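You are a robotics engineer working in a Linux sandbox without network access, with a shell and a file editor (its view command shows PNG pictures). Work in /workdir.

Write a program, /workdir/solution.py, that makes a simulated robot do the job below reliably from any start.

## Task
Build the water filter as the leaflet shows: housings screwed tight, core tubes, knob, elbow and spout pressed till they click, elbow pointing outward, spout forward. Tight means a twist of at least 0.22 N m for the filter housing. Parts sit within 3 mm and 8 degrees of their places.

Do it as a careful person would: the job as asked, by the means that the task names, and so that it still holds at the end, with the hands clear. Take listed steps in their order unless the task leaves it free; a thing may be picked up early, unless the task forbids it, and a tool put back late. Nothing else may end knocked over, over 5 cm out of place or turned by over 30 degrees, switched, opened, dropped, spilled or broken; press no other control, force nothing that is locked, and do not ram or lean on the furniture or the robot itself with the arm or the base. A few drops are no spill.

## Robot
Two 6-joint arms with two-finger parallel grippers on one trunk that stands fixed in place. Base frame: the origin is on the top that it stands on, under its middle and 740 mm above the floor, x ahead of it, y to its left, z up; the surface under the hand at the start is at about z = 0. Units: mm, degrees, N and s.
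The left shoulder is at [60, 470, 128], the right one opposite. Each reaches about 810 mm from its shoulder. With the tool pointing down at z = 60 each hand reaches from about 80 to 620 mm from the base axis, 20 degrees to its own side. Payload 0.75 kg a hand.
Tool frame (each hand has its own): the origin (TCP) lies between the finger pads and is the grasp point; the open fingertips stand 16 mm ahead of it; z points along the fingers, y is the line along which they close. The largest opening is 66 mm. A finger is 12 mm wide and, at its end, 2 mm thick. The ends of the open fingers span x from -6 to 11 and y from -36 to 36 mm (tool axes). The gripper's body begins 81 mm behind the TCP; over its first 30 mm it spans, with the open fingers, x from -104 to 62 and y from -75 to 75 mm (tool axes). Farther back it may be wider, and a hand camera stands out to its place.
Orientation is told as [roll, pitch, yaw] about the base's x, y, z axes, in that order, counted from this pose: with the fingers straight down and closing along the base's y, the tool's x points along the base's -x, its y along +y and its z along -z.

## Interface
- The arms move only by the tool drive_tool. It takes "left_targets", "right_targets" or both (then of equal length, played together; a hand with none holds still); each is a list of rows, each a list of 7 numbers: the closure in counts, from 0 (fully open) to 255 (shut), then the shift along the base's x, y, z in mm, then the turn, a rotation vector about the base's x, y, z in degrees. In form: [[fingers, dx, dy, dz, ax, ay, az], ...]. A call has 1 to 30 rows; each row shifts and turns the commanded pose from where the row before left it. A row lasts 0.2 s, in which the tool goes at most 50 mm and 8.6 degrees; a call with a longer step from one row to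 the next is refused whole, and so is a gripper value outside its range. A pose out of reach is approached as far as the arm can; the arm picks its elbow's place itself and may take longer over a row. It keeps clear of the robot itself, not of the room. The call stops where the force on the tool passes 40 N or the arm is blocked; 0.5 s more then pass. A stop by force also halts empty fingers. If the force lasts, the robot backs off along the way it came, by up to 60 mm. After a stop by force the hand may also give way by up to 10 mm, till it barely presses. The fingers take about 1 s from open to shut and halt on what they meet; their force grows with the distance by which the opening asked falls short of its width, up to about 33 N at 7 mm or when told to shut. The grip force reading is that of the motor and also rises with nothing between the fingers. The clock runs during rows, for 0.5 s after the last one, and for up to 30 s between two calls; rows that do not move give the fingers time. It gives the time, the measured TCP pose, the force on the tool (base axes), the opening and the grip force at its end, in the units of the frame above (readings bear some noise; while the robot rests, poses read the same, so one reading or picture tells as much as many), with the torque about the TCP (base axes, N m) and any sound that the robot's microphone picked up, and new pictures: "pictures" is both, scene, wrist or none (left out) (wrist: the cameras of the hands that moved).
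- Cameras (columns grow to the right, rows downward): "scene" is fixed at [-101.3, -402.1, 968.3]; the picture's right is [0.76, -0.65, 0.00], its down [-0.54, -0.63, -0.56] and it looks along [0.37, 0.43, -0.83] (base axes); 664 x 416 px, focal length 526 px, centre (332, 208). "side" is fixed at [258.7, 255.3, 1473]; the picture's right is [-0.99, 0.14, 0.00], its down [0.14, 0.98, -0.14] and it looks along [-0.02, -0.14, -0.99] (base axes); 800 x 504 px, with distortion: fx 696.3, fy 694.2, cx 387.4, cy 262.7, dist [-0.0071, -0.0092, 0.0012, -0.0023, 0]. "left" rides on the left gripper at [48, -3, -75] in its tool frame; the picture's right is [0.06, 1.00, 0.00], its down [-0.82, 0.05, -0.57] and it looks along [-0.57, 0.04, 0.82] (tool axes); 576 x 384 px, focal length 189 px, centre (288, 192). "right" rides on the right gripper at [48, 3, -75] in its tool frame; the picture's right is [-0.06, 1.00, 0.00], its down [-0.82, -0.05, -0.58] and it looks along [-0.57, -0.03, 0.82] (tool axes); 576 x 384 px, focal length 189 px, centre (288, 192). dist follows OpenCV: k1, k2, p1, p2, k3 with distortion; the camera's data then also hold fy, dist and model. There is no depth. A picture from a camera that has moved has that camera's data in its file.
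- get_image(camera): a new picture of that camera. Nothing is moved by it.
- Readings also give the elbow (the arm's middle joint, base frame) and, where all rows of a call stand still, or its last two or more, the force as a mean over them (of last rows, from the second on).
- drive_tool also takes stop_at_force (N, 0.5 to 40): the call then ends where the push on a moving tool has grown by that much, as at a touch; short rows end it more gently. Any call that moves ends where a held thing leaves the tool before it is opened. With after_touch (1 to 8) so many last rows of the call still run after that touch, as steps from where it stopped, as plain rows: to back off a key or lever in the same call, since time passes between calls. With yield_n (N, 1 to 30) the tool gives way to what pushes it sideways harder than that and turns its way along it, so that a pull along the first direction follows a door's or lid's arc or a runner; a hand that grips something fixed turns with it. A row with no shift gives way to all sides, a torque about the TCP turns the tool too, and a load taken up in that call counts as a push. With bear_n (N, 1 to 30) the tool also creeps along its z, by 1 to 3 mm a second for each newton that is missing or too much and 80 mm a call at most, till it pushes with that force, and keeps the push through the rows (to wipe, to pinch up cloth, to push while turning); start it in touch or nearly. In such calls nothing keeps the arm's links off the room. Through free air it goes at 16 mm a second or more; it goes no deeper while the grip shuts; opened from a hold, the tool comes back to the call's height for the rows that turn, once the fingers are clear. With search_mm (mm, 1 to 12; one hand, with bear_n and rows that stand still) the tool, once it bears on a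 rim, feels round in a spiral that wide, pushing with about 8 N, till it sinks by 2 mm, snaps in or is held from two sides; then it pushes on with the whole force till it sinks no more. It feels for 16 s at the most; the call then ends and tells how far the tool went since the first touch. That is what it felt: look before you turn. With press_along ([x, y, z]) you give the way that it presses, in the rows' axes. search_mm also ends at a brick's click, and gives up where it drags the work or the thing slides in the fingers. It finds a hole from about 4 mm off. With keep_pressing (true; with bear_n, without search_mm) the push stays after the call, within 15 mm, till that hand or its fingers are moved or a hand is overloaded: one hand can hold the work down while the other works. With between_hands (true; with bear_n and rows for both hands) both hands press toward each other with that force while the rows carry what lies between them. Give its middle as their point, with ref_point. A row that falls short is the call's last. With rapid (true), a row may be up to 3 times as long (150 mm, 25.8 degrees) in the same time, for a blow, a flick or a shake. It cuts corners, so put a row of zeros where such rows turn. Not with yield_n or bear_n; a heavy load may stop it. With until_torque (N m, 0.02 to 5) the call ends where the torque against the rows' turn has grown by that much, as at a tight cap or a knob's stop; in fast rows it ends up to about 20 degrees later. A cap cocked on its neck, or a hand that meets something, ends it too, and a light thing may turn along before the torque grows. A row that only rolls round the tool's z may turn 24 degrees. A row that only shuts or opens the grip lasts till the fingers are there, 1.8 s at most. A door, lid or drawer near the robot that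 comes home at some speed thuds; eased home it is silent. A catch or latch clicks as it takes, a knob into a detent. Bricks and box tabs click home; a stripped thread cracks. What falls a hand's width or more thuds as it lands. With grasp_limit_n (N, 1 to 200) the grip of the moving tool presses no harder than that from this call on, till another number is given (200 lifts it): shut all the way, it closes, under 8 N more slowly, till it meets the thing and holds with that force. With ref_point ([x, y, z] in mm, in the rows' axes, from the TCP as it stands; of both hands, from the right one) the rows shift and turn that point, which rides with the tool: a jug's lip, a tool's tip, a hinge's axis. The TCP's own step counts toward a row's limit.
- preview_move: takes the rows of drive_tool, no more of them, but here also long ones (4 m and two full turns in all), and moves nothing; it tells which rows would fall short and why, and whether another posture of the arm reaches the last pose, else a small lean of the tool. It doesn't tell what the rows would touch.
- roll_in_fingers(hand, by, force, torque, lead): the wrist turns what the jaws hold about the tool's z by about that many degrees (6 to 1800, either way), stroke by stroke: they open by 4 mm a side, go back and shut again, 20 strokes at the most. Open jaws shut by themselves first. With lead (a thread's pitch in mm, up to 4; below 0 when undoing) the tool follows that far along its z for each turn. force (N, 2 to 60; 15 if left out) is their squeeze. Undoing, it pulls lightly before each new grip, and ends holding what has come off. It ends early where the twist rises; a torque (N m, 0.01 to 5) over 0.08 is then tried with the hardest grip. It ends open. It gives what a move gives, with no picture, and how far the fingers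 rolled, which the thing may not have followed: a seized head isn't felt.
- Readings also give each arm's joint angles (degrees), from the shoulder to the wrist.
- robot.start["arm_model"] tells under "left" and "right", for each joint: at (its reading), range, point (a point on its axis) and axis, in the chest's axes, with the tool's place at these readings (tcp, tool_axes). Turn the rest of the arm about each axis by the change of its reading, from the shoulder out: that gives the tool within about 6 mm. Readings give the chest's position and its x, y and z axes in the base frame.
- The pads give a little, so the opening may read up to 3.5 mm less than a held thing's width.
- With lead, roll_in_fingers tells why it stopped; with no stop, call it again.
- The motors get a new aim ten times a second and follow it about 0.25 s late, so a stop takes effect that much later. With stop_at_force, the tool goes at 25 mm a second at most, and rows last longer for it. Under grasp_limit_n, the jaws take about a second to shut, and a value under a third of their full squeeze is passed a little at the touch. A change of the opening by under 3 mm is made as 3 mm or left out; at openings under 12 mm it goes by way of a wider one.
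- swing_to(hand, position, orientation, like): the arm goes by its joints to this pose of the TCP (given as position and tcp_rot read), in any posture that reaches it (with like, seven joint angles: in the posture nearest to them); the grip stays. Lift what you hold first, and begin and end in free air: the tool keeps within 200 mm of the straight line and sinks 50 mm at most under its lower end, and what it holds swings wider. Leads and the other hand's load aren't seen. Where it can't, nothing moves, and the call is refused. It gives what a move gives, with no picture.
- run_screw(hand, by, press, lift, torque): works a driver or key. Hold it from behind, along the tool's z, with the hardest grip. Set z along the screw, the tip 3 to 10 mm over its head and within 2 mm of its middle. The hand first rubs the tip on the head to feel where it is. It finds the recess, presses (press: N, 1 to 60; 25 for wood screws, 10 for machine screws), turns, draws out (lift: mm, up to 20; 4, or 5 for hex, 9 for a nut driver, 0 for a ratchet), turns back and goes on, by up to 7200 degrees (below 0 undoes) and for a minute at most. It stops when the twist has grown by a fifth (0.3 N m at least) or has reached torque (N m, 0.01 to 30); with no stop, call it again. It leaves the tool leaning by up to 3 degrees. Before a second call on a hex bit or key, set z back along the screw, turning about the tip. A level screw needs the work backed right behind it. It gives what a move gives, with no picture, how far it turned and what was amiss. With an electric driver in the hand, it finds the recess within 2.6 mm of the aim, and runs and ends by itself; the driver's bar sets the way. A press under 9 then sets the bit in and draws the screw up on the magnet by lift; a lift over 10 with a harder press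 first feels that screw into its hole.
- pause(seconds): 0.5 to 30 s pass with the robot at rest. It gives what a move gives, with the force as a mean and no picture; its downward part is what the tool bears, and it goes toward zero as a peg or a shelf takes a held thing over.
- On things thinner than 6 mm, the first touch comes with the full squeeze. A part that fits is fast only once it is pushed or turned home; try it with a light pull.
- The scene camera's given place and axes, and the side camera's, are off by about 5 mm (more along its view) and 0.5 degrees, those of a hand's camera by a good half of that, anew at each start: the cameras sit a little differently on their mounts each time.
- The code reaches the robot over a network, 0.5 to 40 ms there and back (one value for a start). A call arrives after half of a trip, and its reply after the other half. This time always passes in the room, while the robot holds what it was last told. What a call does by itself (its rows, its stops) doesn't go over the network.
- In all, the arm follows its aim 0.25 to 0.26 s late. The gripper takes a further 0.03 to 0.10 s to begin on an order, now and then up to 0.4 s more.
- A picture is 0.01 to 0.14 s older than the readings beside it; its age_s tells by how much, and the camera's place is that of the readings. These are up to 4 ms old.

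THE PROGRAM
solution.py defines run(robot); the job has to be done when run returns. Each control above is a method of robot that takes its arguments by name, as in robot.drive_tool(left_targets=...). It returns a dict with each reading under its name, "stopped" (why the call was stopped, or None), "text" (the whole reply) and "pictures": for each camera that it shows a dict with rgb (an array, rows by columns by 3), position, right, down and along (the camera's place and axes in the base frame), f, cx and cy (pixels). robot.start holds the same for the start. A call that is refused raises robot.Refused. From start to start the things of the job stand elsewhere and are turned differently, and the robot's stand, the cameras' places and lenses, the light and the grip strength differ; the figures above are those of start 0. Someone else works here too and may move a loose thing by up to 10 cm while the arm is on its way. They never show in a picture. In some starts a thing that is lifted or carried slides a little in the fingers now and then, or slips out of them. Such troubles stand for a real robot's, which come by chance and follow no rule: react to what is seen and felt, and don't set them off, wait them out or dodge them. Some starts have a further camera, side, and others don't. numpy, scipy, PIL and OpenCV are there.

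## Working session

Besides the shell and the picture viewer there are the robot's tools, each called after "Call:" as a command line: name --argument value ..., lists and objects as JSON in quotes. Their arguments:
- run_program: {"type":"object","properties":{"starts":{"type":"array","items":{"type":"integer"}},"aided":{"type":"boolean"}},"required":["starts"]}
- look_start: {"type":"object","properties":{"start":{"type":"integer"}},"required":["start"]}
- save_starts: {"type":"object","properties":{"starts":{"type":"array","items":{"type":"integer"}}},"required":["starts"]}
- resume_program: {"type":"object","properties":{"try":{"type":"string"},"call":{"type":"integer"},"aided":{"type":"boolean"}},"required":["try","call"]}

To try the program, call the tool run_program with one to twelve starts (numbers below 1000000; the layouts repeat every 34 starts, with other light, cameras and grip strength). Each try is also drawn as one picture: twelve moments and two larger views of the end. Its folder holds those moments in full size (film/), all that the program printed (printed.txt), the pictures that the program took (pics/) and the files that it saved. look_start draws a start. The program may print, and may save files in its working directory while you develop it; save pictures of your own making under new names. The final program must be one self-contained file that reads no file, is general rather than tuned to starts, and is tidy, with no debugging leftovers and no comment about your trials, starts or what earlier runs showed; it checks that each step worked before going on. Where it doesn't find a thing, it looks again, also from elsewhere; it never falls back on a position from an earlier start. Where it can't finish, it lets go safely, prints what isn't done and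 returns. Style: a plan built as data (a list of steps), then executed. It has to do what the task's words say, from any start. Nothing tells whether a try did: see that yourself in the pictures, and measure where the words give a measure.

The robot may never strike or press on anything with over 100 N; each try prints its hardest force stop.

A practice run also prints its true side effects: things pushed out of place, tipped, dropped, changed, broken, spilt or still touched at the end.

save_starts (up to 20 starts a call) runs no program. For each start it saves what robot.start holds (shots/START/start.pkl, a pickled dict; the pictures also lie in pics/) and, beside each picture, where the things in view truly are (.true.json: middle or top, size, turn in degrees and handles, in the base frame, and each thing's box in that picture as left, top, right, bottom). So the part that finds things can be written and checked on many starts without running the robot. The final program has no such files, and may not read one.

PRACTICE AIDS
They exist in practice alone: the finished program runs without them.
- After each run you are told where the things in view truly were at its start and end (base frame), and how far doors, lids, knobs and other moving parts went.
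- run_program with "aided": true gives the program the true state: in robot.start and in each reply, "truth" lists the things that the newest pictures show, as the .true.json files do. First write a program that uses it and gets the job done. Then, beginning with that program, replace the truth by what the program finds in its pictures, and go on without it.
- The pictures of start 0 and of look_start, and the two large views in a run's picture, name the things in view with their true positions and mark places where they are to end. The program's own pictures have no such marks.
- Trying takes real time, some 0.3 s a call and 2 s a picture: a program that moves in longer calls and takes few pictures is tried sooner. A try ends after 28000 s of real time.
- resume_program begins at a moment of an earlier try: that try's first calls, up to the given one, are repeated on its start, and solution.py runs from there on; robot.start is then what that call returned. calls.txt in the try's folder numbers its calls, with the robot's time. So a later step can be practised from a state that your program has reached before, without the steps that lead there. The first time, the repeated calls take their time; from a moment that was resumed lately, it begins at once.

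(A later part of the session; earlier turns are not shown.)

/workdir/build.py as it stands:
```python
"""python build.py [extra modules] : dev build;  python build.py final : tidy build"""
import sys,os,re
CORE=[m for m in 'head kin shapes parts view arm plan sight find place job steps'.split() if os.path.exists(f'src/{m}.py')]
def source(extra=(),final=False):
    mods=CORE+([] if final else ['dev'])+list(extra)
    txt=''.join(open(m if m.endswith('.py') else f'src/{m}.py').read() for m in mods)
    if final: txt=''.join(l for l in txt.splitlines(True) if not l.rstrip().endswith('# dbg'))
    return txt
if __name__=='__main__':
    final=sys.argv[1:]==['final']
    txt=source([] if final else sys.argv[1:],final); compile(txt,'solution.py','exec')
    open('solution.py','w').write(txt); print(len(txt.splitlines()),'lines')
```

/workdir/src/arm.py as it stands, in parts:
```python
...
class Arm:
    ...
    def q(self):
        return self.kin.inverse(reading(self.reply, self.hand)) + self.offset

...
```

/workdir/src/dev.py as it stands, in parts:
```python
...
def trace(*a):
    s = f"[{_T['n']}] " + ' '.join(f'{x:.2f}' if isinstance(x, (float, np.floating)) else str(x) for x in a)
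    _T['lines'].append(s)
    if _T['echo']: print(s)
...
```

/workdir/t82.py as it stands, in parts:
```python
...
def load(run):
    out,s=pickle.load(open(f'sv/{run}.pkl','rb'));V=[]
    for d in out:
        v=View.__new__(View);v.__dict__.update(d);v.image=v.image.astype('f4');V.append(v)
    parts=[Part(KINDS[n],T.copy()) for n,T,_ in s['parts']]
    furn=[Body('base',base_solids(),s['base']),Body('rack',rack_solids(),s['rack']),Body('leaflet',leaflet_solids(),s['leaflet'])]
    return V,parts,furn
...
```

Call:
run_program --starts '[141,144]'

```text
start 141: the program ran to its end; ended at 1667 s after 887 calls; force stops 4, the hardest at 40 N; side effects: none; picture: runs/037_start141/film.png
truly, at the start (base frame, mm): filter base middle [328.0, -18.0, 29.0], turned -90.0 degrees; seal ring middle [227.0, 356.0, 19.0], turned -77.0 degrees; white cartridge middle [494.0, -37.0, 35.0], turned -77.0 degrees; top disc middle [206.0, 125.0, 8.0], turned 10.0 degrees; seal ring middle [320.0, 377.0, 19.0], turned -77.0 degrees; black cartridge middle [480.0, -152.0, 35.0], turned -48.0 degrees; top disc middle [483.0, 169.0, 8.0], turned -5.0 degrees; seal ring middle [412.0, 398.0, 19.0], turned -77.0 degrees; green cartridge middle [227.0, -274.0, 35.0], turned -85.0 degrees; top disc middle [477.0, 31.0, 8.0], turned -28.0 degrees; inlet strainer middle [371.0, -248.0, 9.0], turned 114.0 degrees; check valve middle [308.0, 175.0, 9.0], turned -44.0 degrees; core tube middle [232.0, 267.0, 62.0], turned -77.0 degrees; filter housing middle [470.0, -275.0, 28.0], turned 117.0 degrees; core tube middle [285.0, 280.0, 62.0], turned -77.0 degrees; filter housing middle [170.0, -17.0, 28.0], turned -8.0 degrees
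truly, at the end (base frame, mm): filter base middle [333.0, -35.0, 29.0], turned -92.0 degrees; seal ring middle [348.0, -120.0, 31.0], turned 165.0 degrees; white cartridge middle [354.0, 50.0, 79.0], turned -62.0 degrees; top disc middle [351.0, -35.0, 122.0], turned 11.0 degrees; seal ring middle [354.0, 48.0, 31.0], turned -137.0 degrees; black cartridge middle [350.0, -35.0, 79.0], turned -62.0 degrees; top disc middle [354.0, 50.0, 122.0], turned -35.0 degrees; seal ring middle [351.0, -36.0, 30.0], turned -48.0 degrees; green cartridge middle [347.0, -120.0, 79.0], turned -85.0 degrees; top disc middle [348.0, -121.0, 122.0], turned -44.0 degrees; inlet strainer middle [357.0, 107.0, 37.0], turned 161.0 degrees; check valve middle [346.0, -179.0, 37.0], turned -100.0 degrees; filter housing middle [351.0, -36.0, 91.0], turned -1.0 degrees; filter housing middle [355.0, 49.0, 91.0], turned -99.0 degrees; filter housing middle [348.0, -121.0, 91.0], turned 49.0 degrees; inlet elbow middle [357.0, 115.0, 62.0], turned -92.0 degrees
TROUBLE 208 carbon cartridge the black cartridge did not go into its place
TROUBLE 529 carbon housing stopped in row 2 (right hand): the force on the tool passed its limit 
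TROUBLE 568 carbon housing stopped in row 2 (right hand): the force on the tool passed its limit 
TURN spout -0.2 (0.77) 0.3 (0.68)
calls 887 real 2292 cpu 89

start 144: the program ran to its end; ended at 1355 s after 694 calls; force stops 0; side effects: none; picture: runs/037_start144/film.png
truly, at the start (base frame, mm): filter base middle [308.0, 110.0, 29.0], turned -90.0 degrees; seal ring middle [271.0, 434.0, 19.0], turned -88.0 degrees; white cartridge middle [188.0, 215.0, 35.0], turned 142.0 degrees; top disc middle [433.0, 261.0, 8.0], turned -64.0 degrees; seal ring middle [366.0, 438.0, 19.0], turned -88.0 degrees; black cartridge middle [250.0, -108.0, 35.0], turned 9.0 degrees; top disc middle [467.0, 176.0, 8.0], turned -62.0 degrees; seal ring middle [461.0, 442.0, 19.0], turned -88.0 degrees; green cartridge middle [187.0, 88.0, 35.0], turned -74.0 degrees; top disc middle [448.0, 37.0, 8.0], turned -41.0 degrees; inlet strainer middle [425.0, -237.0, 9.0], turned -52.0 degrees; check valve middle [447.0, 112.0, 9.0], turned -13.0 degrees; core tube middle [260.0, 347.0, 62.0], turned -88.0 degrees; filter housing middle [117.0, -70.0, 28.0], turned -116.0 degrees; core tube middle [315.0, 349.0, 62.0], turned -88.0 degrees; filter housing middle [237.0, -261.0, 28.0], turned 13.0 degrees
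truly, at the end (base frame, mm): filter base middle [307.0, 111.0, 29.0], turned -90.0 degrees; seal ring middle [326.0, 112.0, 31.0], turned -135.0 degrees; white cartridge middle [326.0, 196.0, 79.0], turned 157.0 degrees; top disc middle [326.0, 196.0, 122.0], turned -80.0 degrees; seal ring middle [325.0, 26.0, 31.0], turned -120.0 degrees; black cartridge middle [325.0, 110.0, 79.0], turned 24.0 degrees; top disc middle [325.0, 111.0, 122.0], turned -92.0 degrees; seal ring middle [326.0, 196.0, 31.0], turned -136.0 degrees; green cartridge middle [325.0, 25.0, 79.0], turned -60.0 degrees; top disc middle [325.0, 26.0, 122.0], turned -57.0 degrees; inlet strainer middle [326.0, 253.0, 37.0], turned -10.0 degrees; check valve middle [325.0, -33.0, 37.0], turned 152.0 degrees; core tube middle [325.0, 111.0, 82.0], turned -120.0 degrees; filter housing middle [326.0, 26.0, 91.0], turned 115.0 degrees; core tube middle [325.0, 196.0, 82.0], turned -105.0 degrees; filter housing middle [325.0, 111.0, 91.0], turned -66.0 degrees
TROUBLE 266 sediment housing stopped in row 7 (left hand): the held thing left the tool; the comman
TURN spout 1.8 (0.57) -0.3 (0.70)
calls 694 real 1783 cpu 80
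```

```bash
cd /workdir && python build.py final && md5sum solution.py; grep -n "TOLD\|TROUBLE\|STEP\|choose\|screw\|DRIFT" runs/037_start141/trace.txt | cut -c1-230
```

```text
2539 lines
d9484f1434015406045c27d2d3f8c69f  solution.py
46:[31] STEP sediment seal ring
48:[32] choose sediment seal ring left 2.07 3.70 0 6 [322.01 378.75  15.63] None
66:[46] STEP carbon seal ring
68:[47] choose carbon seal ring left 2.14 3.70 0 6 [413.81 400.23  16.64] None
89:[64] STEP mineral seal ring
91:[66] choose mineral seal ring left 4.15 3.70 -10 6 [229.02 356.71  16.11] [  0.   0.   1. 180.  60.   0.]
110:[84] choose mineral seal ring right 1.36 3.70 0 16 [180.23  58.63   0.  ] None
126:[97] STEP sediment core tube
128:[98] choose sediment core tube left 0.00 66 0 3 [341.94 293.94   7.62] None
146:[115] TOLD heard: snap
151:[118] STEP carbon core tube
153:[119] choose carbon core tube left 0.66 66 20 2 [234.29 268.43   7.51] None
176:[140] TOLD heard: snap
181:[143] STEP mineral core tube
183:[144] choose mineral core tube left 4.91 66 30 1 [287.88 281.11   7.68] None
200:[159] TOLD heard: snap
205:[162] STEP sediment cartridge
207:[163] choose sediment cartridge right 1.70 55 30 3 [497.68 -34.22   0.72] None
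230:[184] STEP carbon cartridge
232:[185] choose carbon cartridge right 0.17 55 10 3 [ 484.78 -149.91    0.78] None
258:[208] TROUBLE carbon cartridge the black cartridge did not go into its place
286:[237] STEP mineral cartridge
288:[238] choose mineral cartridge right 0.00 55 0 3 [ 231.72 -273.32   -0.03] None
312:[259] STEP sediment top disc
314:[260] choose sediment top disc left 0.12 11 0 22 [486.4  171.16   0.59] None
339:[283] STEP carbon top disc
341:[284] choose carbon top disc left 0.51 11 10 20 [208.46 125.67   0.2 ] None
344:[287] choose carbon top disc left 0.51 11 10 20 [218.77 195.53  -0.11] None
365:[305] STEP mineral top disc
367:[306] choose mineral top disc left 2.05 11 30 21 [480.11  33.7    1.8 ] None
388:[324] STEP sediment housing
390:[325] choose sediment housing left 7.53 72 -60 12 [116.92  -7.86  29.28] [  0.   0.   1. 180. 165.   0.]
406:[340] choose sediment housing left 0.17 110 10 14 [180.12 169.91   0.  ] None
436:[367] screw left [np.float64(0.85), np.float64(50.0)] [ -54.14   28.27   64.84    0.     86.89 -114.43]
472:[426] STEP carbon housing
474:[427] choose carbon housing right 8.20 72 -60 12 [ 501.32 -323.26   30.89] [   0.    0.    1.  285. -270.    0.]
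488:[441] choose carbon housing right 0.66 110 20 15 [ 285.68 -269.26    0.  ] None
490:[442] choose carbon housing right 0.66 110 20 15 [ 291.6  -267.67    0.  ] None
516:[464] screw right [np.float64(50.0), np.float64(6.45)] [  57.45   39.98   44.65    0.     95.38 -122.79]
533:[499] TOLD stopped in row 14 (right hand): the force on the tool passed its limit at 40 N (the readings are from after the stop); the commanded pose is now the measured one
550:[515] TOLD stopped in row 1 (right hand): the force on the tool passed its limit at 40 N (the readings are from after the stop); the commanded pose is now the measured one
551:[518] DRIFT [-0.48 -0.87  4.85  1.27 -3.68 -0.43]
560:[529] TOLD stopped in row 2 (right hand): the force on the tool passed its limit at 40 N (the readings are from after the stop); the commanded pose is now the measured one
561:[529] TROUBLE carbon housing stopped in row 2 (right hand): the force on the tool passed its limit at 40 N (the readings are from after the stop); the commanded pose is now the measured one
565:[534] screw right [np.float64(50.0), np.float64(6.12)] [  57.33   39.26   45.94    0.     94.81 -122.52]
570:[542] TOLD stopped in row 24 (right hand): the torque grew by the amount asked; the commanded pose is now the measured one
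587:[558] TOLD stopped in row 1 (right hand): the held thing left the tool; the commanded pose is now the measured one
588:[561] DRIFT [-0.96 -0.46  4.01  0.36 -4.27 -1.06]
595:[568] TOLD stopped in row 2 (right hand): the force on the tool passed its limit at 40 N (the readings are from after the stop); the commanded pose is now the measured one
596:[568] TROUBLE carbon housing stopped in row 2 (right hand): the force on the tool passed its limit at 40 N (the readings are from after the stop); the commanded pose is now the measured one
601:[572] screw right [np.float64(50.0), np.float64(4.53)] [  55.97   36.07   51.57    0.     92.36 -121.82]
608:[582] TOLD stopped in row 3 (right hand): the torque grew by the amount asked; the commanded pose is now the measured one
621:[594] STEP mineral housing
623:[596] choose mineral housing right 10.63 72 -60 12 [  86.86 -201.45   28.78] [   0.    0.    1.  135. -255.    0.]
638:[610] choose mineral housing right 0.00 110 0 12 [ 133.18 -258.14    0.  ] None
666:[634] screw right [np.float64(50.0), np.float64(0.85)] [  50.33   19.95   78.09    0.     81.96 -127.36]
698:[689] STEP inlet strainer
700:[690] choose inlet strainer right 3.19 12.50 0 2 [ 376.17 -247.22    0.79] [  0.   0.   1. 165.  30.   0.]
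713:[702] choose inlet strainer left 1.19 12.50 10 16 [164.56  30.97   0.  ] None
735:[721] STEP check valve
737:[722] choose check valve left 3.21 12.50 0 22 [311.17 177.42   0.04] [  0.   0.   1. 180.  45.   0.]
752:[736] choose check valve right 1.20 12.50 10 8 [181.    43.84   0.  ] None
773:[754] STEP knob
775:[755] choose knob right 3.36 9.50 -40 2 [ 332.54 -371.84    0.68] None
799:[777] TOLD heard: snap
804:[780] STEP elbow
813:[802] choose elbow left 3.61 8 -20 11 [669.72 285.52  -0.21] [  0.   0.   1. 405. 195.   0.]
828:[817] choose elbow left 0.26 8 10 12 [406.21 193.32   0.  ] None
844:[830] TOLD heard: snap
849:[833] STEP spout
851:[835] choose spout left 15.63 70 60 18 [184.57 375.95  19.5 ] [  0.   0.   1. 180. 165.   0.]
865:[849] choose spout right 2.19 11 30 21 [179.56 163.6    0.  ] None
896:[881] TOLD heard: snap
```

```bash
cd /workdir && sed -n 505,622p runs/037_start141/trace.txt | cut -c1-150; grep -h "\] screw" runs/03[1347]*/trace.txt | sed 's/np.float64//g' | awk '{print}' | python -c "
import sys,re
R=[]
for l in sys.stdin:
    a=re.findall(r'\(([\d.]+)\)',l); q=re.findall(r'-?\d+\.\d*',l.split('] [')[-1]); R.append((min(map(float,a)),max(map(float,a)),float(q[2])))
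R.sort(reverse=True); print(len(R),R[:25])"
```

```text
[455] settle 2 [ 0.67  0.35  4.19  0.29 -0.02 -0.5 ]
[456] settle 3 [ 0.84  0.13  4.19  0.12  0.08 -0.89]
[457] settle 4 [ 1.12 -0.23  4.29 -0.25  0.02 -0.17]
[458] settle 5 [ 0.25  0.42  4.08 -0.26  0.22  0.19]
[459] settle 6 [ 1.07  0.7   4.68 -0.27  0.22  0.29]
[460] sink [ 0.22  1.11  0.84  0.48 -0.45  0.28] [-2.6, -3.1, 3.2]
[461] sink [ 0.42  1.45  0.74  0.66 -0.54  0.48] [11.9, 18.1, 9.6]
[461] enter housing [ 0.42  1.45 41.14  0.66 -0.54  0.48]
[463] opened [-0.31  0.1   0.  ]
[464] base 109 109 [-1.03 -0.77  0.2  -0.52 -0.2  -0.18]
[464] FITTED carbon housing 0.59 [ 0.07 -0.14  6.71 -0.51 -0.69 -0.09] [0.43 0.53 0.59]
[464] screw right [np.float64(50.0), np.float64(6.45)] [  57.45   39.98   44.65    0.     95.38 -122.79]
[465] base 154 219 [ 0.67  1.61  0.27 -0.19  0.17 -0.41]
[467] settle 0 [-0.34  1.02  1.26  0.02  0.1   0.04]
[468] settle 1 [-0.92 -0.69 -1.31 -0.51  0.35  0.06]
[469] settle 2 [-0.22 -0.88 -0.68 -0.48  0.05  0.06]
[472] roll 239.58 0.06 54.40 [8.9, 15.4, 20.9]
[476] settle 0 [ 0.17  0.52 -0.31  0.14 -0.2   0.15]
[479] roll 478.98 0.09 55.20 [-13.5, -19.4, 0.4]
[483] settle 0 [-0.83 -0.39 -1.33  0.11 -0.01  0.55]
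[484] settle 1 [-0.03  0.01 -2.2   0.15 -0.29 -0.05]
[485] settle 2 [-0.43  0.31 -3.4   0.15 -0.29 -0.05]
[486] settle 3 [-0.53  0.01 -3.01  0.05 -0.3  -0.05]
[489] roll 718.55 0.06 54.40 [-1.1, 0.3, 15.8]
[493] settle 0 [-1.93 -1.91  7.57  0.13 -0.1   0.14]
[494] settle 1 [ 0.58 -0.4   4.76  0.68 -0.54 -0.27]
[495] settle 2 [-1.11 -2.01 -0.98 -0.12  0.38  0.15]
[496] settle 3 [-0.7  -1.9  -0.7  -0.32  0.47 -0.15]
[499] TOLD stopped in row 14 (right hand): the force on the tool passed its limit at 40 N (the readings are from after the stop); the commanded pose i
[499] roll 811.20 -0.05 54.40 [-7.3, -7.8, 0.9]
[500] roll 820.63 0.09 54.40 [-16.7, -26.7, -6.8]
[501] roll 830.26 0.10 54.20 [4.5, 6.1, 5.1]
[502] roll 840.47 0.08 54.20 [-13.2, -21.5, -5.0]
[503] roll 850.49 0.06 54.20 [-16.9, -24.3, -7.2]
[504] roll 860.67 0.07 54.20 [-17.7, -24.8, -8.1]
[505] roll 870.44 0.13 54.20 [-17.4, -26.5, -8.2]
[506] roll 880.29 0.10 54.40 [-18.7, -24.5, -8.1]
[507] roll 890.38 0.13 54.40 [-7.8, -8.9, -1.4]
[508] roll 900.34 0.14 54.40 [-12.9, -15.9, -5.9]
[509] roll 910.31 0.11 54.40 [-16.5, -22.8, -10.4]
[510] roll 919.86 0.18 54.40 [-3.9, 0.1, 0.1]
[511] roll 923.50 0.17 54.40 [-4.9, -3.8, -3.3]
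[512] roll 933.71 0.13 54.40 [6.1, 14.0, 5.4]
[513] roll 943.87 0.08 54.40 [-15.3, -20.4, -9.5]
[514] roll 953.62 0.11 54.40 [-8.4, -10.6, -5.1]
[515] TOLD stopped in row 1 (right hand): the force on the tool passed its limit at 40 N (the readings are from after the stop); the commanded pose is
[518] DRIFT [-0.48 -0.87  4.85  1.27 -3.68 -0.43]
[519] resync right [-0.98 -0.84 -6.39] [-0.   -0.44  1.19  0.01 -0.9  -0.32] [-0.02 -0.81  0.94  0.17 -1.15 -0.26]
[520] settle 0 [ 0.7  -0.26 -9.82 -1.36  0.98 -0.44]
[521] settle 1 [-0.92 -0.69 -1.19 -0.22  0.48 -0.15]
[522] settle 2 [-1.03 -0.5   4.44 -0.    0.3  -0.06]
[523] settle 3 [-0.73  0.11  0.85  0.01  0.2  -0.05]
[526] roll 1018.71 0.23 53.00 [-14.4, -25.1, 11.8]
[527] roll 1022.34 0.27 53.00 [-3.0, -6.4, 22.4]
[528] roll 1025.80 0.24 53.00 [1.0, 0.3, 25.6]
[529] TOLD stopped in row 2 (right hand): the force on the tool passed its limit at 40 N (the readings are from after the stop); the commanded pose is
[529] TROUBLE carbon housing stopped in row 2 (right hand): the force on the tool passed its limit at 40 N (the readings are from after the stop); the
[533] resync right [ 0.71  0.42 -8.41] [-0.   -0.48  0.76  0.08 -0.69 -0.23] [-0.02 -0.83  0.96  0.21 -1.07 -0.22]
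[534] base 339 354 [-0.89 -3.91 -0.12 -0.13 -0.27  0.02]
[534] FITTED carbon housing 0.74 [-1.37  3.   -3.47  0.67 -1.23  0.13] [0.74 0.73 0.71]
[534] screw right [np.float64(50.0), np.float64(6.12)] [  57.33   39.26   45.94    0.     94.81 -122.52]
[535] base 151 209 [ 0.85  1.15  0.17 -0.24  0.18 -0.44]
[537] settle 0 [-1.06 -1.87  0.76 -0.08 -0.02  0.05]
[538] settle 1 [ 0.32  1.04  3.17  0.66 -0.46  0.03]
[539] settle 2 [ 0.32  0.95 -0.31  0.03 -0.11  0.05]
[542] TOLD stopped in row 24 (right hand): the torque grew by the amount asked; the commanded pose is now the measured one
[542] roll 172.75 -0.54 54.80 [-8.4, -8.8, 0.6]
[543] roll 178.43 0.53 53.60 [-3.6, -2.1, 1.4]
[544] roll 181.66 0.65 53.20 [-13.9, -19.7, -2.8]
[545] roll 184.93 0.68 53.20 [-22.0, -29.7, -7.0]
[546] roll 188.70 0.65 52.60 [-1.1, 3.4, 5.1]
[547] roll 193.32 0.25 51.60 [-11.8, -9.7, 0.1]
[548] roll 196.73 0.33 50.40 [-12.1, -9.5, 0.2]
[549] roll 200.05 0.40 49.60 [-20.4, -24.1, -6.7]
[550] roll 204.67 0.24 48.20 [-2.2, 6.5, 2.6]
[551] roll 207.86 0.23 46.60 [4.9, 23.6, 9.8]
[552] roll 211.24 0.26 45.20 [-3.2, 9.1, -0.4]
[553] roll 215.70 0.13 43.20 [-1.9, 12.7, 0.7]
[554] roll 224.80 0.32 38.00 [-10.5, -5.2, -1.7]
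[555] roll 227.67 0.43 36.00 [-12.9, -10.2, -5.2]
[556] roll 231.83 0.21 32.60 [-10.5, -6.4, -1.2]
[557] roll 235.38 0.27 29.60 [-3.8, 3.7, -0.2]
[558] TOLD stopped in row 1 (right hand): the held thing left the tool; the commanded pose is now the measured one
[561] DRIFT [-0.96 -0.46  4.01  0.36 -4.27 -1.06]
[562] resync right [ 0.01 -0.14  1.23] [-0.01 -0.13  0.23  0.07 -0.23 -0.12] [-0.02 -0.02  0.37  0.18  0.29 -0.19]
[563] settle 0 [  8.32  -1.22 -17.78  -0.89  -0.1   -0.02]
[564] settle 1 [  8.32  -1.12 -17.92  -1.21   0.07  -0.02]
[565] settle 2 [  8.22  -1.22 -18.02  -1.21   0.07  -0.02]
[566] settle 3 [  7.82  -1.22 -18.03  -1.22   0.27  -0.02]
[567] settle 4 [  5.8   -0.92 -18.78  -1.45   0.66   0.08]
[568] TOLD stopped in row 2 (right hand): the force on the tool passed its limit at 40 N (the readings are from after the stop); the commanded pose is
[568] TROUBLE carbon housing stopped in row 2 (right hand): the force on the tool passed its limit at 40 N (the readings are from after the stop); the
[571] resync right [-0.09  0.21 -7.47] [-0.66  1.2   0.31 -0.4  -0.8  -0.78] [-1.2   1.2   0.4  -0.97 -1.15 -1.2 ]
[572] base 163 347 [ 4.82  5.58  1.25  0.08  0.09 -1.6 ]
[572] base 338 434 [  3.95 -16.06  -0.57  -0.21  -0.09  -1.61]
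[572] FITTED carbon housing 0.76 [-0.88  2.69 -4.07  0.78 -1.15 -0.17] [0.72 0.76 0.74]
[572] screw right [np.float64(50.0), np.float64(4.53)] [  55.97   36.07   51.57    0.     92.36 -121.82]
[573] base 150 214 [ 1.1   1.6   0.65 -0.3   0.27 -0.61]
[575] settle 0 [-2.13  1.13  1.66  0.48  0.5  -0.12]
[576] settle 1 [-4.58  2.75  1.47  0.11 -0.02  0.38]
[577] settle 2 [-1.93  1.23  0.55  0.38  0.48  0.28]
[578] settle 3 [-2.96  2.75  1.67  0.3   0.2  -0.12]
[579] settle 4 [-0.42  1.04  0.99  0.31 -0.01 -0.12]
[582] TOLD stopped in row 3 (right hand): the torque grew by the amount asked; the commanded pose is now the measured one
[582] roll 12.32 -0.52 54.40 [-1.2, 0.7, 1.3]
[583] roll 19.04 0.36 54.00 [-4.7, -9.0, 0.3]
[584] roll 21.98 0.42 53.60 [8.3, 6.3, 5.5]
[585] roll 25.22 0.58 53.20 [7.0, 1.9, 3.0]
[586] roll 29.39 0.36 52.40 [-5.2, -14.9, -1.4]
[587] roll 33.01 0.36 51.40 [-7.1, -17.0, -1.2]
[588] roll 36.57 0.41 50.20 [-7.3, -19.2, -0.3]
[589] roll 39.23 0.53 49.60 [3.6, -5.6, 5.6]
[590] roll 43.59 0.36 48.20 [0.3, -11.8, -0.4]
[591] roll 45.41 0.81 47.60 [-12.2, -28.6, -2.3]
[594] base 266 295 [ 0.53  1.01  1.52  0.35 -0.29  0.2 ]
[594] FITTED carbon housing 0.66 [-0.74 -1.83 -2.35 -0.35  0.26  0.03] [0.66 0.66 0.49]
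[594] STEP mineral housing
[595] resync right [ 1.01  0.   -8.29] [-0.02  0.6   0.47  0.46 -0.45  0.55] [-0.94 -0.29  1.01 -0.63 -0.3   0.98]
116 [(9.28, 50.0, 38.42), (7.09, 50.0, 42.67), (6.77, 50.0, 43.59), (6.54, 9.51, 43.52), (6.45, 50.0, 44.65), (6.12, 50.0, 45.94), (6.02, 50.0, 46.37), (5.96, 50.0, 46.68), (5.83, 9.16, 46.13), (5.43, 50.0, 49.35), (5.42, 8.26, 48.38), (5.37, 10.05, 48.8), (5.35, 50.0, 48.96), (4.53, 50.0, 51.57), (4.48, 9.57, 51.04), (4.13, 50.0, 52.68), (3.87, 50.0, 53.44), (3.62, 50.0, 55.68), (3.58, 50.0, 55.81), (3.55, 50.0, 54.39), (3.53, 50.0, 54.47), (3.34, 50.0, 55.03), (3.32, 50.0, 55.09), (3.2, 50.0, 56.96), (3.17, 50.0, 57.04)]
```

```bash
cd /workdir && cat > t98.py <<'EOF'
import glob,re,numpy as np
A=[];B=[]
for f in sorted(glob.glob('runs/03[1347]*/trace.txt')):
    stop={'left':None,'right':None}
    for l in open(f):
        m=re.search(r'TOLD stopped in row \d+ \((\w+) hand\): (.{24})',l)
        if m: stop[m[1]]=m[2]
        m=re.search(r'\[(\d+)\] resync (\w+) \[([^\]]*)\]',l)
        if m:
            d=np.array(m[3].split(),float)
            (A if stop[m[2]] else B).append((f[5:-10],int(m[1]),m[2],stop[m[2]],d)); stop[m[2]]=None
for a in A: print(*a)
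D=np.array([b[-1] for b in B]); print(len(B),np.percentile(np.abs(D),[50,90,99,100],axis=0))
print(*sorted(B,key=lambda b:-np.linalg.norm(b[-1]))[:8],sep='\n')
EOF
python t98.py; python - <<'EOF'
import pickle,numpy as np
L=pickle.load(open('/workdir/runs/037_start141/log.pkl','rb'))
for i in list(range(494,502))+list(range(513,520)):
    n,k,r,t=L[i]; rows=np.array(k.get('right_targets',[[0]*7]))
    print(i,n,len(rows),rows[:,1:].sum(0).round(1),r['right_position'],r['right_tcp_rot'],r['right_contact_force'],r['right_width'])
print(L[499][2]['text']); print(L[515][2]['text'])
EOF
```

```text
031_start104 685 left the force on the tool pa [ 1.74 -0.55 -0.02]
031_start109 134 right the force on the tool pa [-0.7  -0.01  0.31]
031_start109 164 right the force on the tool pa [-1.19 -2.21 -0.09]
031_start109 172 right the force on the tool pa [-1.2  -0.61  2.11]
031_start109 181 right the force on the tool pa [-2.1   0.09 -1.49]
031_start109 185 right the arm was blocked (han [ 0.13 -4.79  0.5 ]
031_start109 541 right the force on the tool pa [-4.13  2.91 -8.8 ]
033_start116 684 right the held thing left the  [ 0.21 -0.1   1.61]
033_start120 301 right the held thing left the  [-0.11 -0.3   0.4 ]
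033_start135 90 right the held thing left the  [-0.2  0.1  0.2]
034_start121 360 right the held thing left the  [-0.22 -0.6   0.51]
034_start121 636 left the held thing left the  [-0.27  0.67  0.97]
034_start126 344 right the held thing left the  [ 1.15 -0.61 -0.43]
034_start133 293 left the held thing left the  [  3.66  -3.07 -25.61]
034_start133 500 left the held thing left the  [ 1.21 -0.24 -7.15]
037_start141 519 right the force on the tool pa [-0.98 -0.84 -6.39]
037_start141 533 right the force on the tool pa [ 0.71  0.42 -8.41]
037_start141 562 right the held thing left the  [ 0.01 -0.14  1.23]
037_start141 571 right the force on the tool pa [-0.09  0.21 -7.47]
037_start141 595 right the torque grew by the a [ 1.01  0.   -8.29]
037_start144 270 left the held thing left the  [  0.39  -2.49 -10.45]
791 [[ 0.2    0.2    0.82 ]
 [ 0.83   0.91   2.7  ]
 [ 2.321  2.376  8.131]
 [ 4.08   5.3   23.82 ]]
('034_start124', 444, 'left', None, array([  0.23,   1.17, -23.82]))
('033_start129', 472, 'left', None, array([  0.26,  -0.68, -16.7 ]))
('031_start105', 446, 'left', None, array([ -0.59,   2.61, -13.86]))
('031_start102', 469, 'left', None, array([ -0.2 ,   0.82, -13.25]))
('033_start129', 665, 'right', None, array([-0.45,  2.06, 11.15]))
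('037_start144', 521, 'left', None, array([ -1.79,  -0.76, -10.24]))
('034_start136', 723, 'right', None, array([ 0.11,  0.66, -8.71]))
('033_start117', 450, 'left', None, array([-1.65,  2.01,  8.13]))
494 drive_tool 2 [-1.8 -2.  10.9  0.6 -0.1  0. ] [348.5, -21.7, 142.5] [2.0, -2.1, -175.2] [-3.7, -5.4, -9.1] 66.0
495 drive_tool 2 [ 1.7  1.2  5.6  0.6 -1.  -0.5] [350.2, -20.1, 148.1] [1.3, -1.1, -175.6] [16.0, 24.8, 5.1] 66.0
496 drive_tool 2 [-1.4 -0.8 -2.7 -0.3  0.2  0.4] [349.8, -20.2, 147.8] [1.1, -1.0, -175.3] [17.6, 26.8, 6.2] 66.0
497 drive_tool 2 [0. 0. 0. 0. 0. 0.] [351.7, -23.7, 147.6] [1.6, -1.3, -175.6] [3.8, 1.2, 0.3] 54.4
498 drive_tool 4 [  2.7  -1.5 -35.8  -3.4   2.2  -0.3] [351.8, -23.7, 147.5] [1.4, -1.1, -175.5] [-1.6, -2.6, 13.4] 54.4
499 drive_tool 30 [   0.     0.     0.    -7.1   -9.7 -239.7] [347.6, -27.8, 146.4] [2.4, 2.9, 92.0] [-7.3, -7.8, 0.9] 54.4
500 drive_tool 4 [  0.    0.    0.   -0.4  -0.5 -10. ] [346.7, -27.3, 146.5] [1.9, 3.5, 82.7] [-16.7, -26.7, -6.8] 54.4
501 drive_tool 4 [  0.    0.    0.   -0.4  -0.5 -10. ] [346.0, -27.5, 146.0] [1.3, 3.7, 73.1] [4.5, 6.1, 5.1] 54.2
513 drive_tool 4 [  0.    0.    0.   -0.4  -0.5 -10. ] [343.6, -21.2, 146.6] [-5.3, -1.1, -39.8] [-15.3, -20.4, -9.5] 54.4
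514 drive_tool 4 [  0.    0.    0.   -0.4  -0.5 -10. ] [344.1, -21.6, 146.5] [-5.2, -1.9, -49.6] [-8.4, -10.6, -5.1] 54.4
515 drive_tool 1 [-3.2  7.  16.3  0.4 -0.7  2.2] [343.7, -21.1, 147.3] [-6.7, -3.2, -49.1] [15.5, 24.6, 13.7] 54.6
516 drive_tool 2 [0. 0. 0. 0. 0. 0.] [343.4, -20.7, 147.4] [-6.8, -3.0, -49.0] [-6.3, -9.5, -3.8] 65.6
517 drive_tool 30 [  4.3  -0.8  25.6  10.3   0.8 219.1] [348.1, -20.8, 164.8] [2.6, -0.5, 169.6] [14.1, 21.7, 8.1] 66.0
518 drive_tool 2 [ 0.2 -0.3 -0.1  0.2 -0.5 15.1] [349.5, -21.2, 164.1] [1.9, -0.3, -175.6] [16.9, 26.9, 10.1] 65.8
519 swing_to 1 [0 0 0 0 0 0] [348.5, -22.0, 157.6] [0.2, -0.3, -175.1] [10.8, 17.3, 10.7] 65.8
t: 938.6
left_position: [282.7, 499.0, 292.5]
left_tcp_rot: [-1.1, -0.3, 0.4]
left_contact_force: [-0.5, 1.1, 0.2]
left_wrist_torque: [-0.02, -0.05, -0.04]
left_width: 66.0
left_gripper_force: 0.1
left_joint angles: [-8.4, -24.1, 0.0, 101.4, 1.1, 102.6, -7.8]
left_elbow: [-8.2, 460.0, 426.0]
right_position: [347.6, -27.8, 146.4]
right_tcp_rot: [2.4, 2.9, 92.0]
right_contact_force: [-7.3, -7.8, 0.9]
right_wrist_torque: [0.0, -0.58, -0.03]
right_width: 54.4
right_gripper_force: 22.8
right_joint angles: [56.9, 41.2, 0.0, 42.9, 0.2, 99.7, -35.1]
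right_elbow: [191.9, -266.8, 314.8]
right joints allow a turn about the tool's z of: [210.0, -140.0]
chest position: [-0.2, 0.0, 128.0]
chest axes: [[1.0, 0.0, 0.0], [0.0, 1.0, 0.0], [0.0, 0.0, 1.0]]
stops so far: 1, the hardest at 40 N
stopped in row 14 (right hand): the force on the tool passed its limit at 40 N (the readings are from after the stop); the commanded pose is now the measured one
t: 959.7
left_position: [282.7, 499.0, 292.6]
left_tcp_rot: [-1.1, -0.3, 0.4]
left_contact_force: [0.0, 0.5, 0.1]
left_wrist_torque: [0.01, 0.02, -0.02]
left_width: 66.0
left_gripper_force: 0.1
left_joint angles: [-8.4, -24.1, 0.0, 101.4, 1.1, 102.6, -7.8]
left_elbow: [-8.2, 460.0, 426.0]
right_position: [343.7, -21.1, 147.3]
right_tcp_rot: [-6.7, -3.2, -49.1]
right_contact_force: [15.5, 24.6, 13.7]
right_wrist_torque: [-0.25, 0.06, -0.01]
right_width: 54.6
right_gripper_force: 22.8
right_joint angles: [58.1, 48.0, 0.0, 30.3, -1.0, 109.0, 107.0]
right_elbow: [199.1, -247.0, 285.0]
right joints allow a turn about the tool's z of: [60.0, -280.0]
chest position: [-0.2, 0.0, 128.0]
chest axes: [[1.0, 0.0, 0.0001], [0.0, 1.0, 0.0], [-0.0001, 0.0, 1.0]]
stops so far: 2, the hardest at 40 N
stopped in row 1 (right hand): the force on the tool passed its limit at 40 N (the readings are from after the stop); the commanded pose is now the measured one
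```

```bash
cd /workdir && cat > t99.py <<'EOF'
import cv2,glob,sys,os,json,numpy as np
d=glob.glob(f'runs/{sys.argv[1]}')[0]; a,b=int(sys.argv[2]),int(sys.argv[3])
P=sorted(glob.glob(d+'/pics/*.png'),key=lambda f:int(os.path.basename(f).split('_')[0])); print(len(P),os.path.basename(P[-1]))
tiles=[]
for f in P:
    n=int(os.path.basename(f).split('_')[0])
    if a<=n<=b:
        im=cv2.resize(cv2.imread(f),(288,192),interpolation=cv2.INTER_AREA).astype(float); im=np.clip(im*(225/np.percentile(im,98)),0,255).astype('uint8')
        cv2.putText(im,os.path.basename(f)[:-4],(4,186),0,.5,(0,255,255),1); tiles.append(im)
while len(tiles)%6: tiles.append(tiles[0]*0)
cv2.imwrite('v/a.png',np.vstack([np.hstack(tiles[i:i+6]) for i in range(0,len(tiles),6)])); print(len(tiles))
EOF
ls runs/036_start144/pics/*.png | xargs -n1 basename | sort -n | tr '\n' ' ' | sed 's/.png//g;s/_left/l/g;s/_right/r/g' | cut -c1-1400; echo; grep -h "\] screw" -H runs/0[23]*/trace.txt | sed 's/np.float64//g' | python -c "
import sys,re,collections
R=collections.defaultdict(lambda:99)
for l in sys.stdin:
    s=int(re.search(r'start(\d+)',l)[1])%34; q=re.findall(r'-?\d+\.\d*',l.split('] [')[-1]); R[s]=min(R[s],float(q[2]))
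print(sorted(R.items(),key=lambda x:x[1]))"
```

```text
000l 000r 000_scene 000_side 003_scene 004_side 005l 006l 008l 009l 010l 012l 013l 014l 016l 017l 019l 020l 023r 025r 026r 027r 029r 030r 031r 033r 034r 035r 037r 040l 041l 044l 046l 049l 051l 062l 064l 065l 068l 069l 082l 084l 086l 089l 090l 103l 104l 118l 120l 133l 134l 151l 152l 167l 171l 172l 175l 176l 186l 188l 189l 193l 195l 206l 209l 210l 213l 214l 225l 227l 228l 232l 233l 246l 248l 249l 252l 253l 270l 272l 274l 276l 277l 292l 294l 295l 297l 298l 315l 317l 318l 320l 322l 334l 336l 337l 339l 340l 367l 370l 371l 374l 375l 386l 390r 391r 393r 395r 402r 405l 406l 408l 409l 425l 426l 482l 485r 486r 489r 491r 499r 501l 502l 505l 506l 527l 528l 580l 583r 584r 585r 586r 588r 591r 592r 601r 603l 604l 607l 608l 626l 627l 680l 683r 684r 686r 687r 694r 696l 697l 700l 701l 711l 713l 714l 716l 717l 728l 730l 731l 733l 734l 746l 749l 750l 752l 754l 763l 766l 767l 770l 775l 777l 779l 780l 784l 786l 792l 793l 795r 796r 800r 803r 816r 817r 827r 841r 842r 844r 854r 864r 

[(27, 38.11), (1, 42.67), (19, 43.04), (5, 43.59), (14, 45.23), (2, 46.13), (21, 46.2), (32, 46.37), (22, 48.07), (0, 48.8), (20, 49.35), (12, 50.17), (3, 50.69), (18, 52.67), (16, 52.68), (33, 53.47), (15, 53.67), (11, 54.57), (8, 55.03), (6, 55.21), (25, 55.6), (26, 56.7), (31, 58.22), (17, 60.81), (4, 62.0), (29, 63.22), (28, 66.01), (13, 66.04), (10, 66.74), (23, 67.42), (30, 69.99), (9, 71.1), (24, 77.87), (7, 88.65)]
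```

```bash
cd /workdir && python t99.py 036_start144 728 870; cp v/a.png v/b.png; python t99.py 036_start144 64 176
```

```text
191 864_right.png
36
191 864_right.png
24
```

View /workdir/v/b.png

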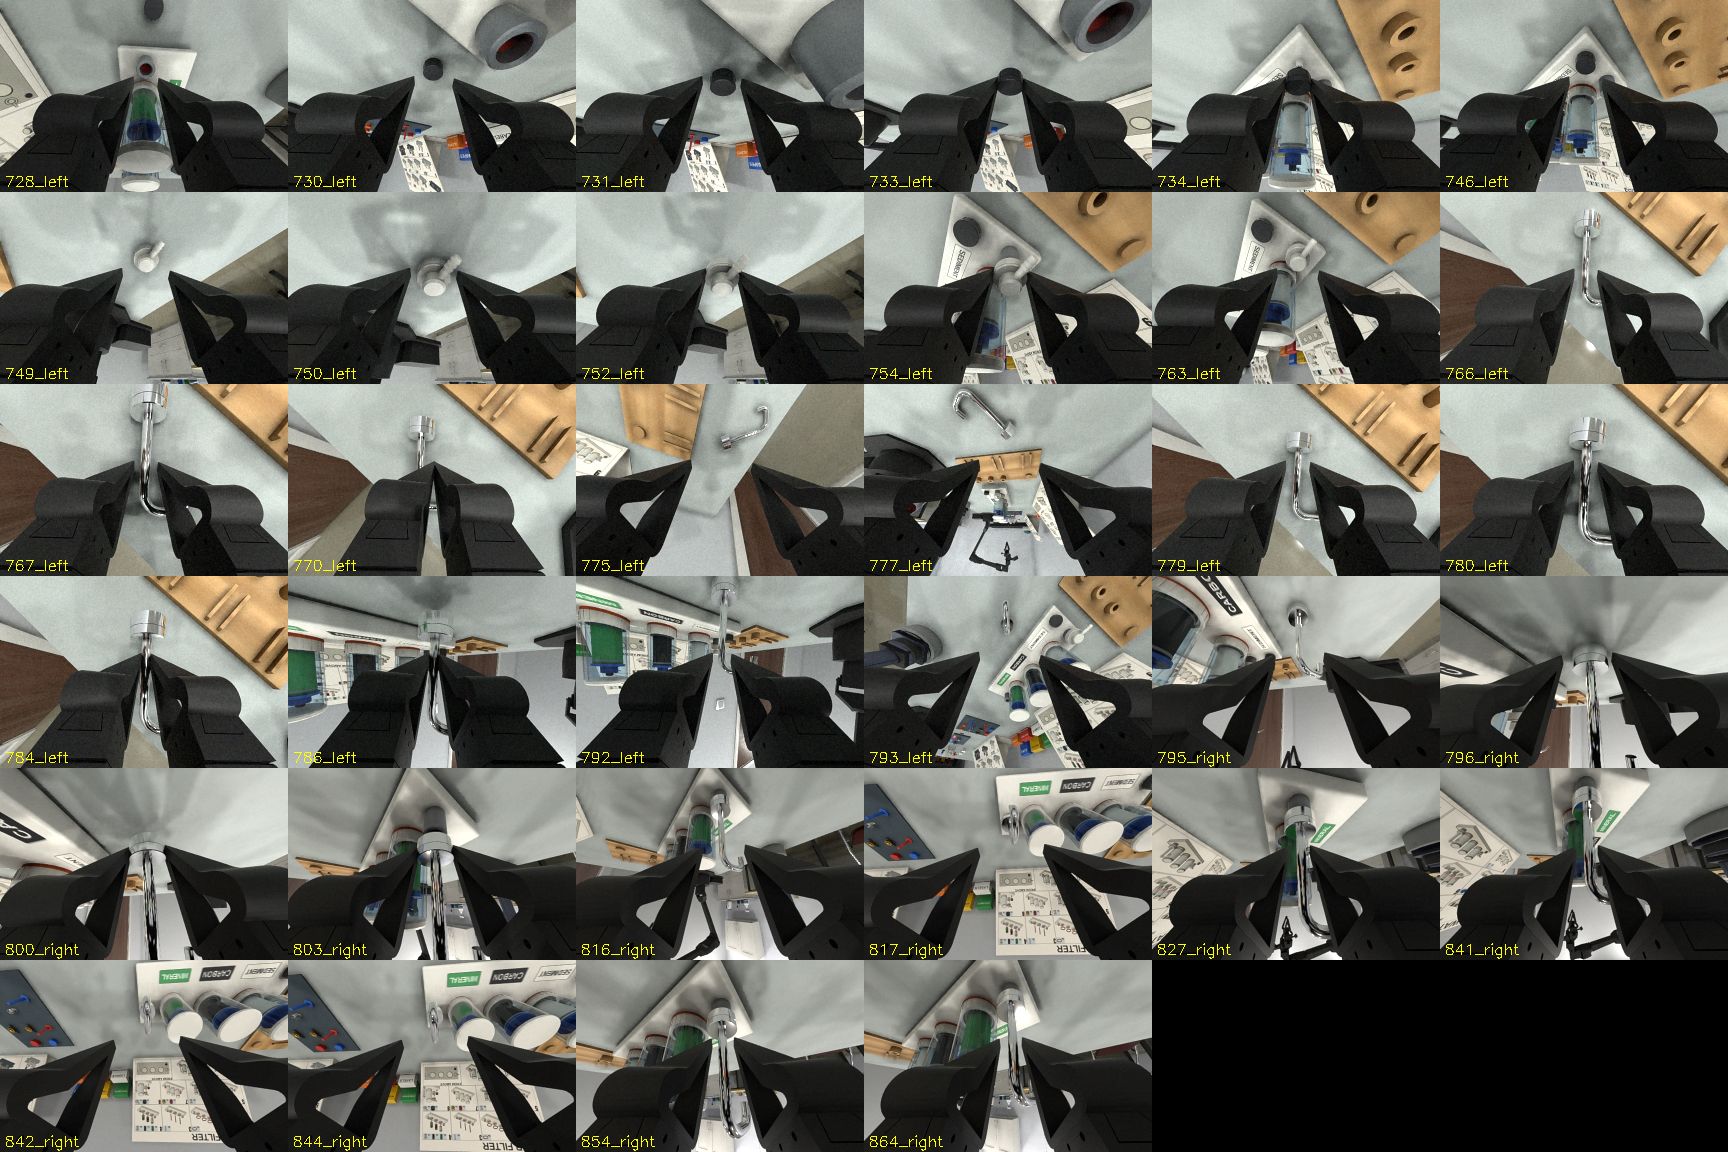

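View /workdir/v/a.png

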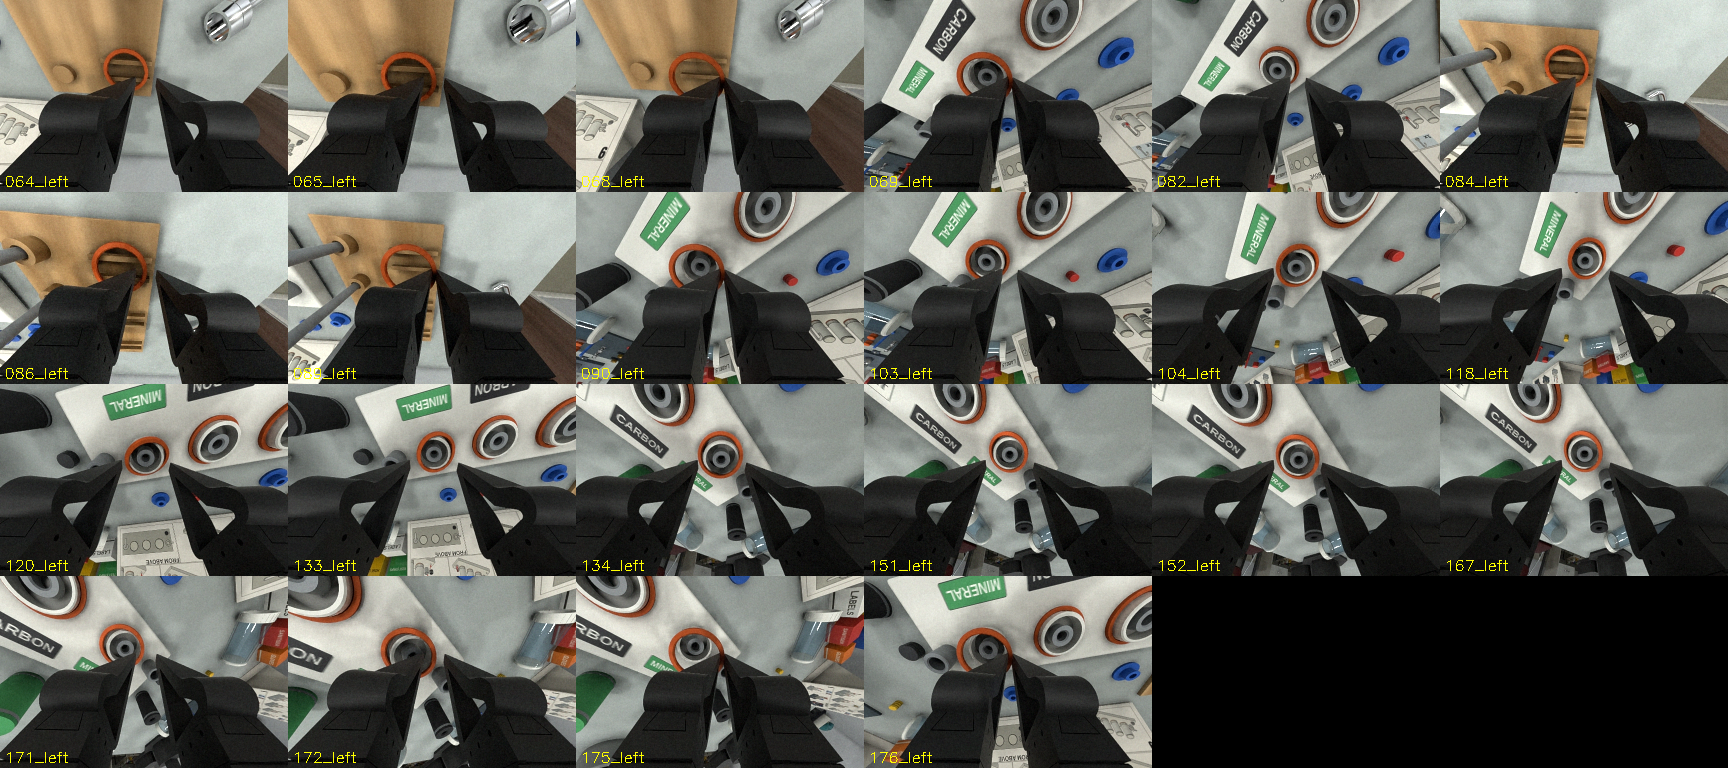

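```bash
cd /workdir && cat > t100.py <<'EOF'
import glob,re,sys,numpy as np
R=[]
for f in sorted(glob.glob(f'runs/{sys.argv[1]}*/trace.txt')):
    pend={}
    for l in open(f):
        m=re.search(r'\] screw (\w+)',l)
        if m: pend[m[1]]=float(re.findall(r'-?\d+\.\d*',l.split('] [')[-1])[2])
        m=re.search(r'\[(\d+)\] resync (\w+) \[([^\]]*)\]',l)
        if m and m[2] in pend: R.append((pend.pop(m[2]),np.linalg.norm(np.array(m[3].split(),float))))
R=np.array(R)
for a,b in ((30,46),(46,50),(50,55),(55,60),(60,70),(70,85),(85,170)):
    s=R[(R[:,0]>=a)&(R[:,0]<b),1]
    if len(s): print(a,b,len(s),np.percentile(s,[50,90,100]).round(1))
EOF
python t100.py '03[1347]'; python t100.py '02[5-9]'; grep -h "\] roll" runs/034*/trace.txt | awk '{print int($5)}' | sort -n | uniq -c | tr '\n' ' '
```

```text
30 46 6 [ 4.5 11.6 16.7]
46 50 7 [ 3.6 17.5 23.8]
50 55 6 [ 3.6 11.2 14.1]
55 60 8 [ 1.7  8.8 10.4]
60 70 22 [2.  4.8 6.4]
70 85 36 [3.  5.7 8.5]
85 170 31 [3.1 4.5 6.1]
30 46 4 [0.7 2.4 3.1]
46 50 8 [ 6.7 10.8 13.8]
50 55 10 [ 3.1 10.8 12.4]
55 60 6 [0.7 2.  2.2]
60 70 22 [2.1 5.1 6.6]
70 85 36 [2.8 6.3 9.3]
85 170 31 [3.  5.1 5.7]
    316 54     189 55 
```

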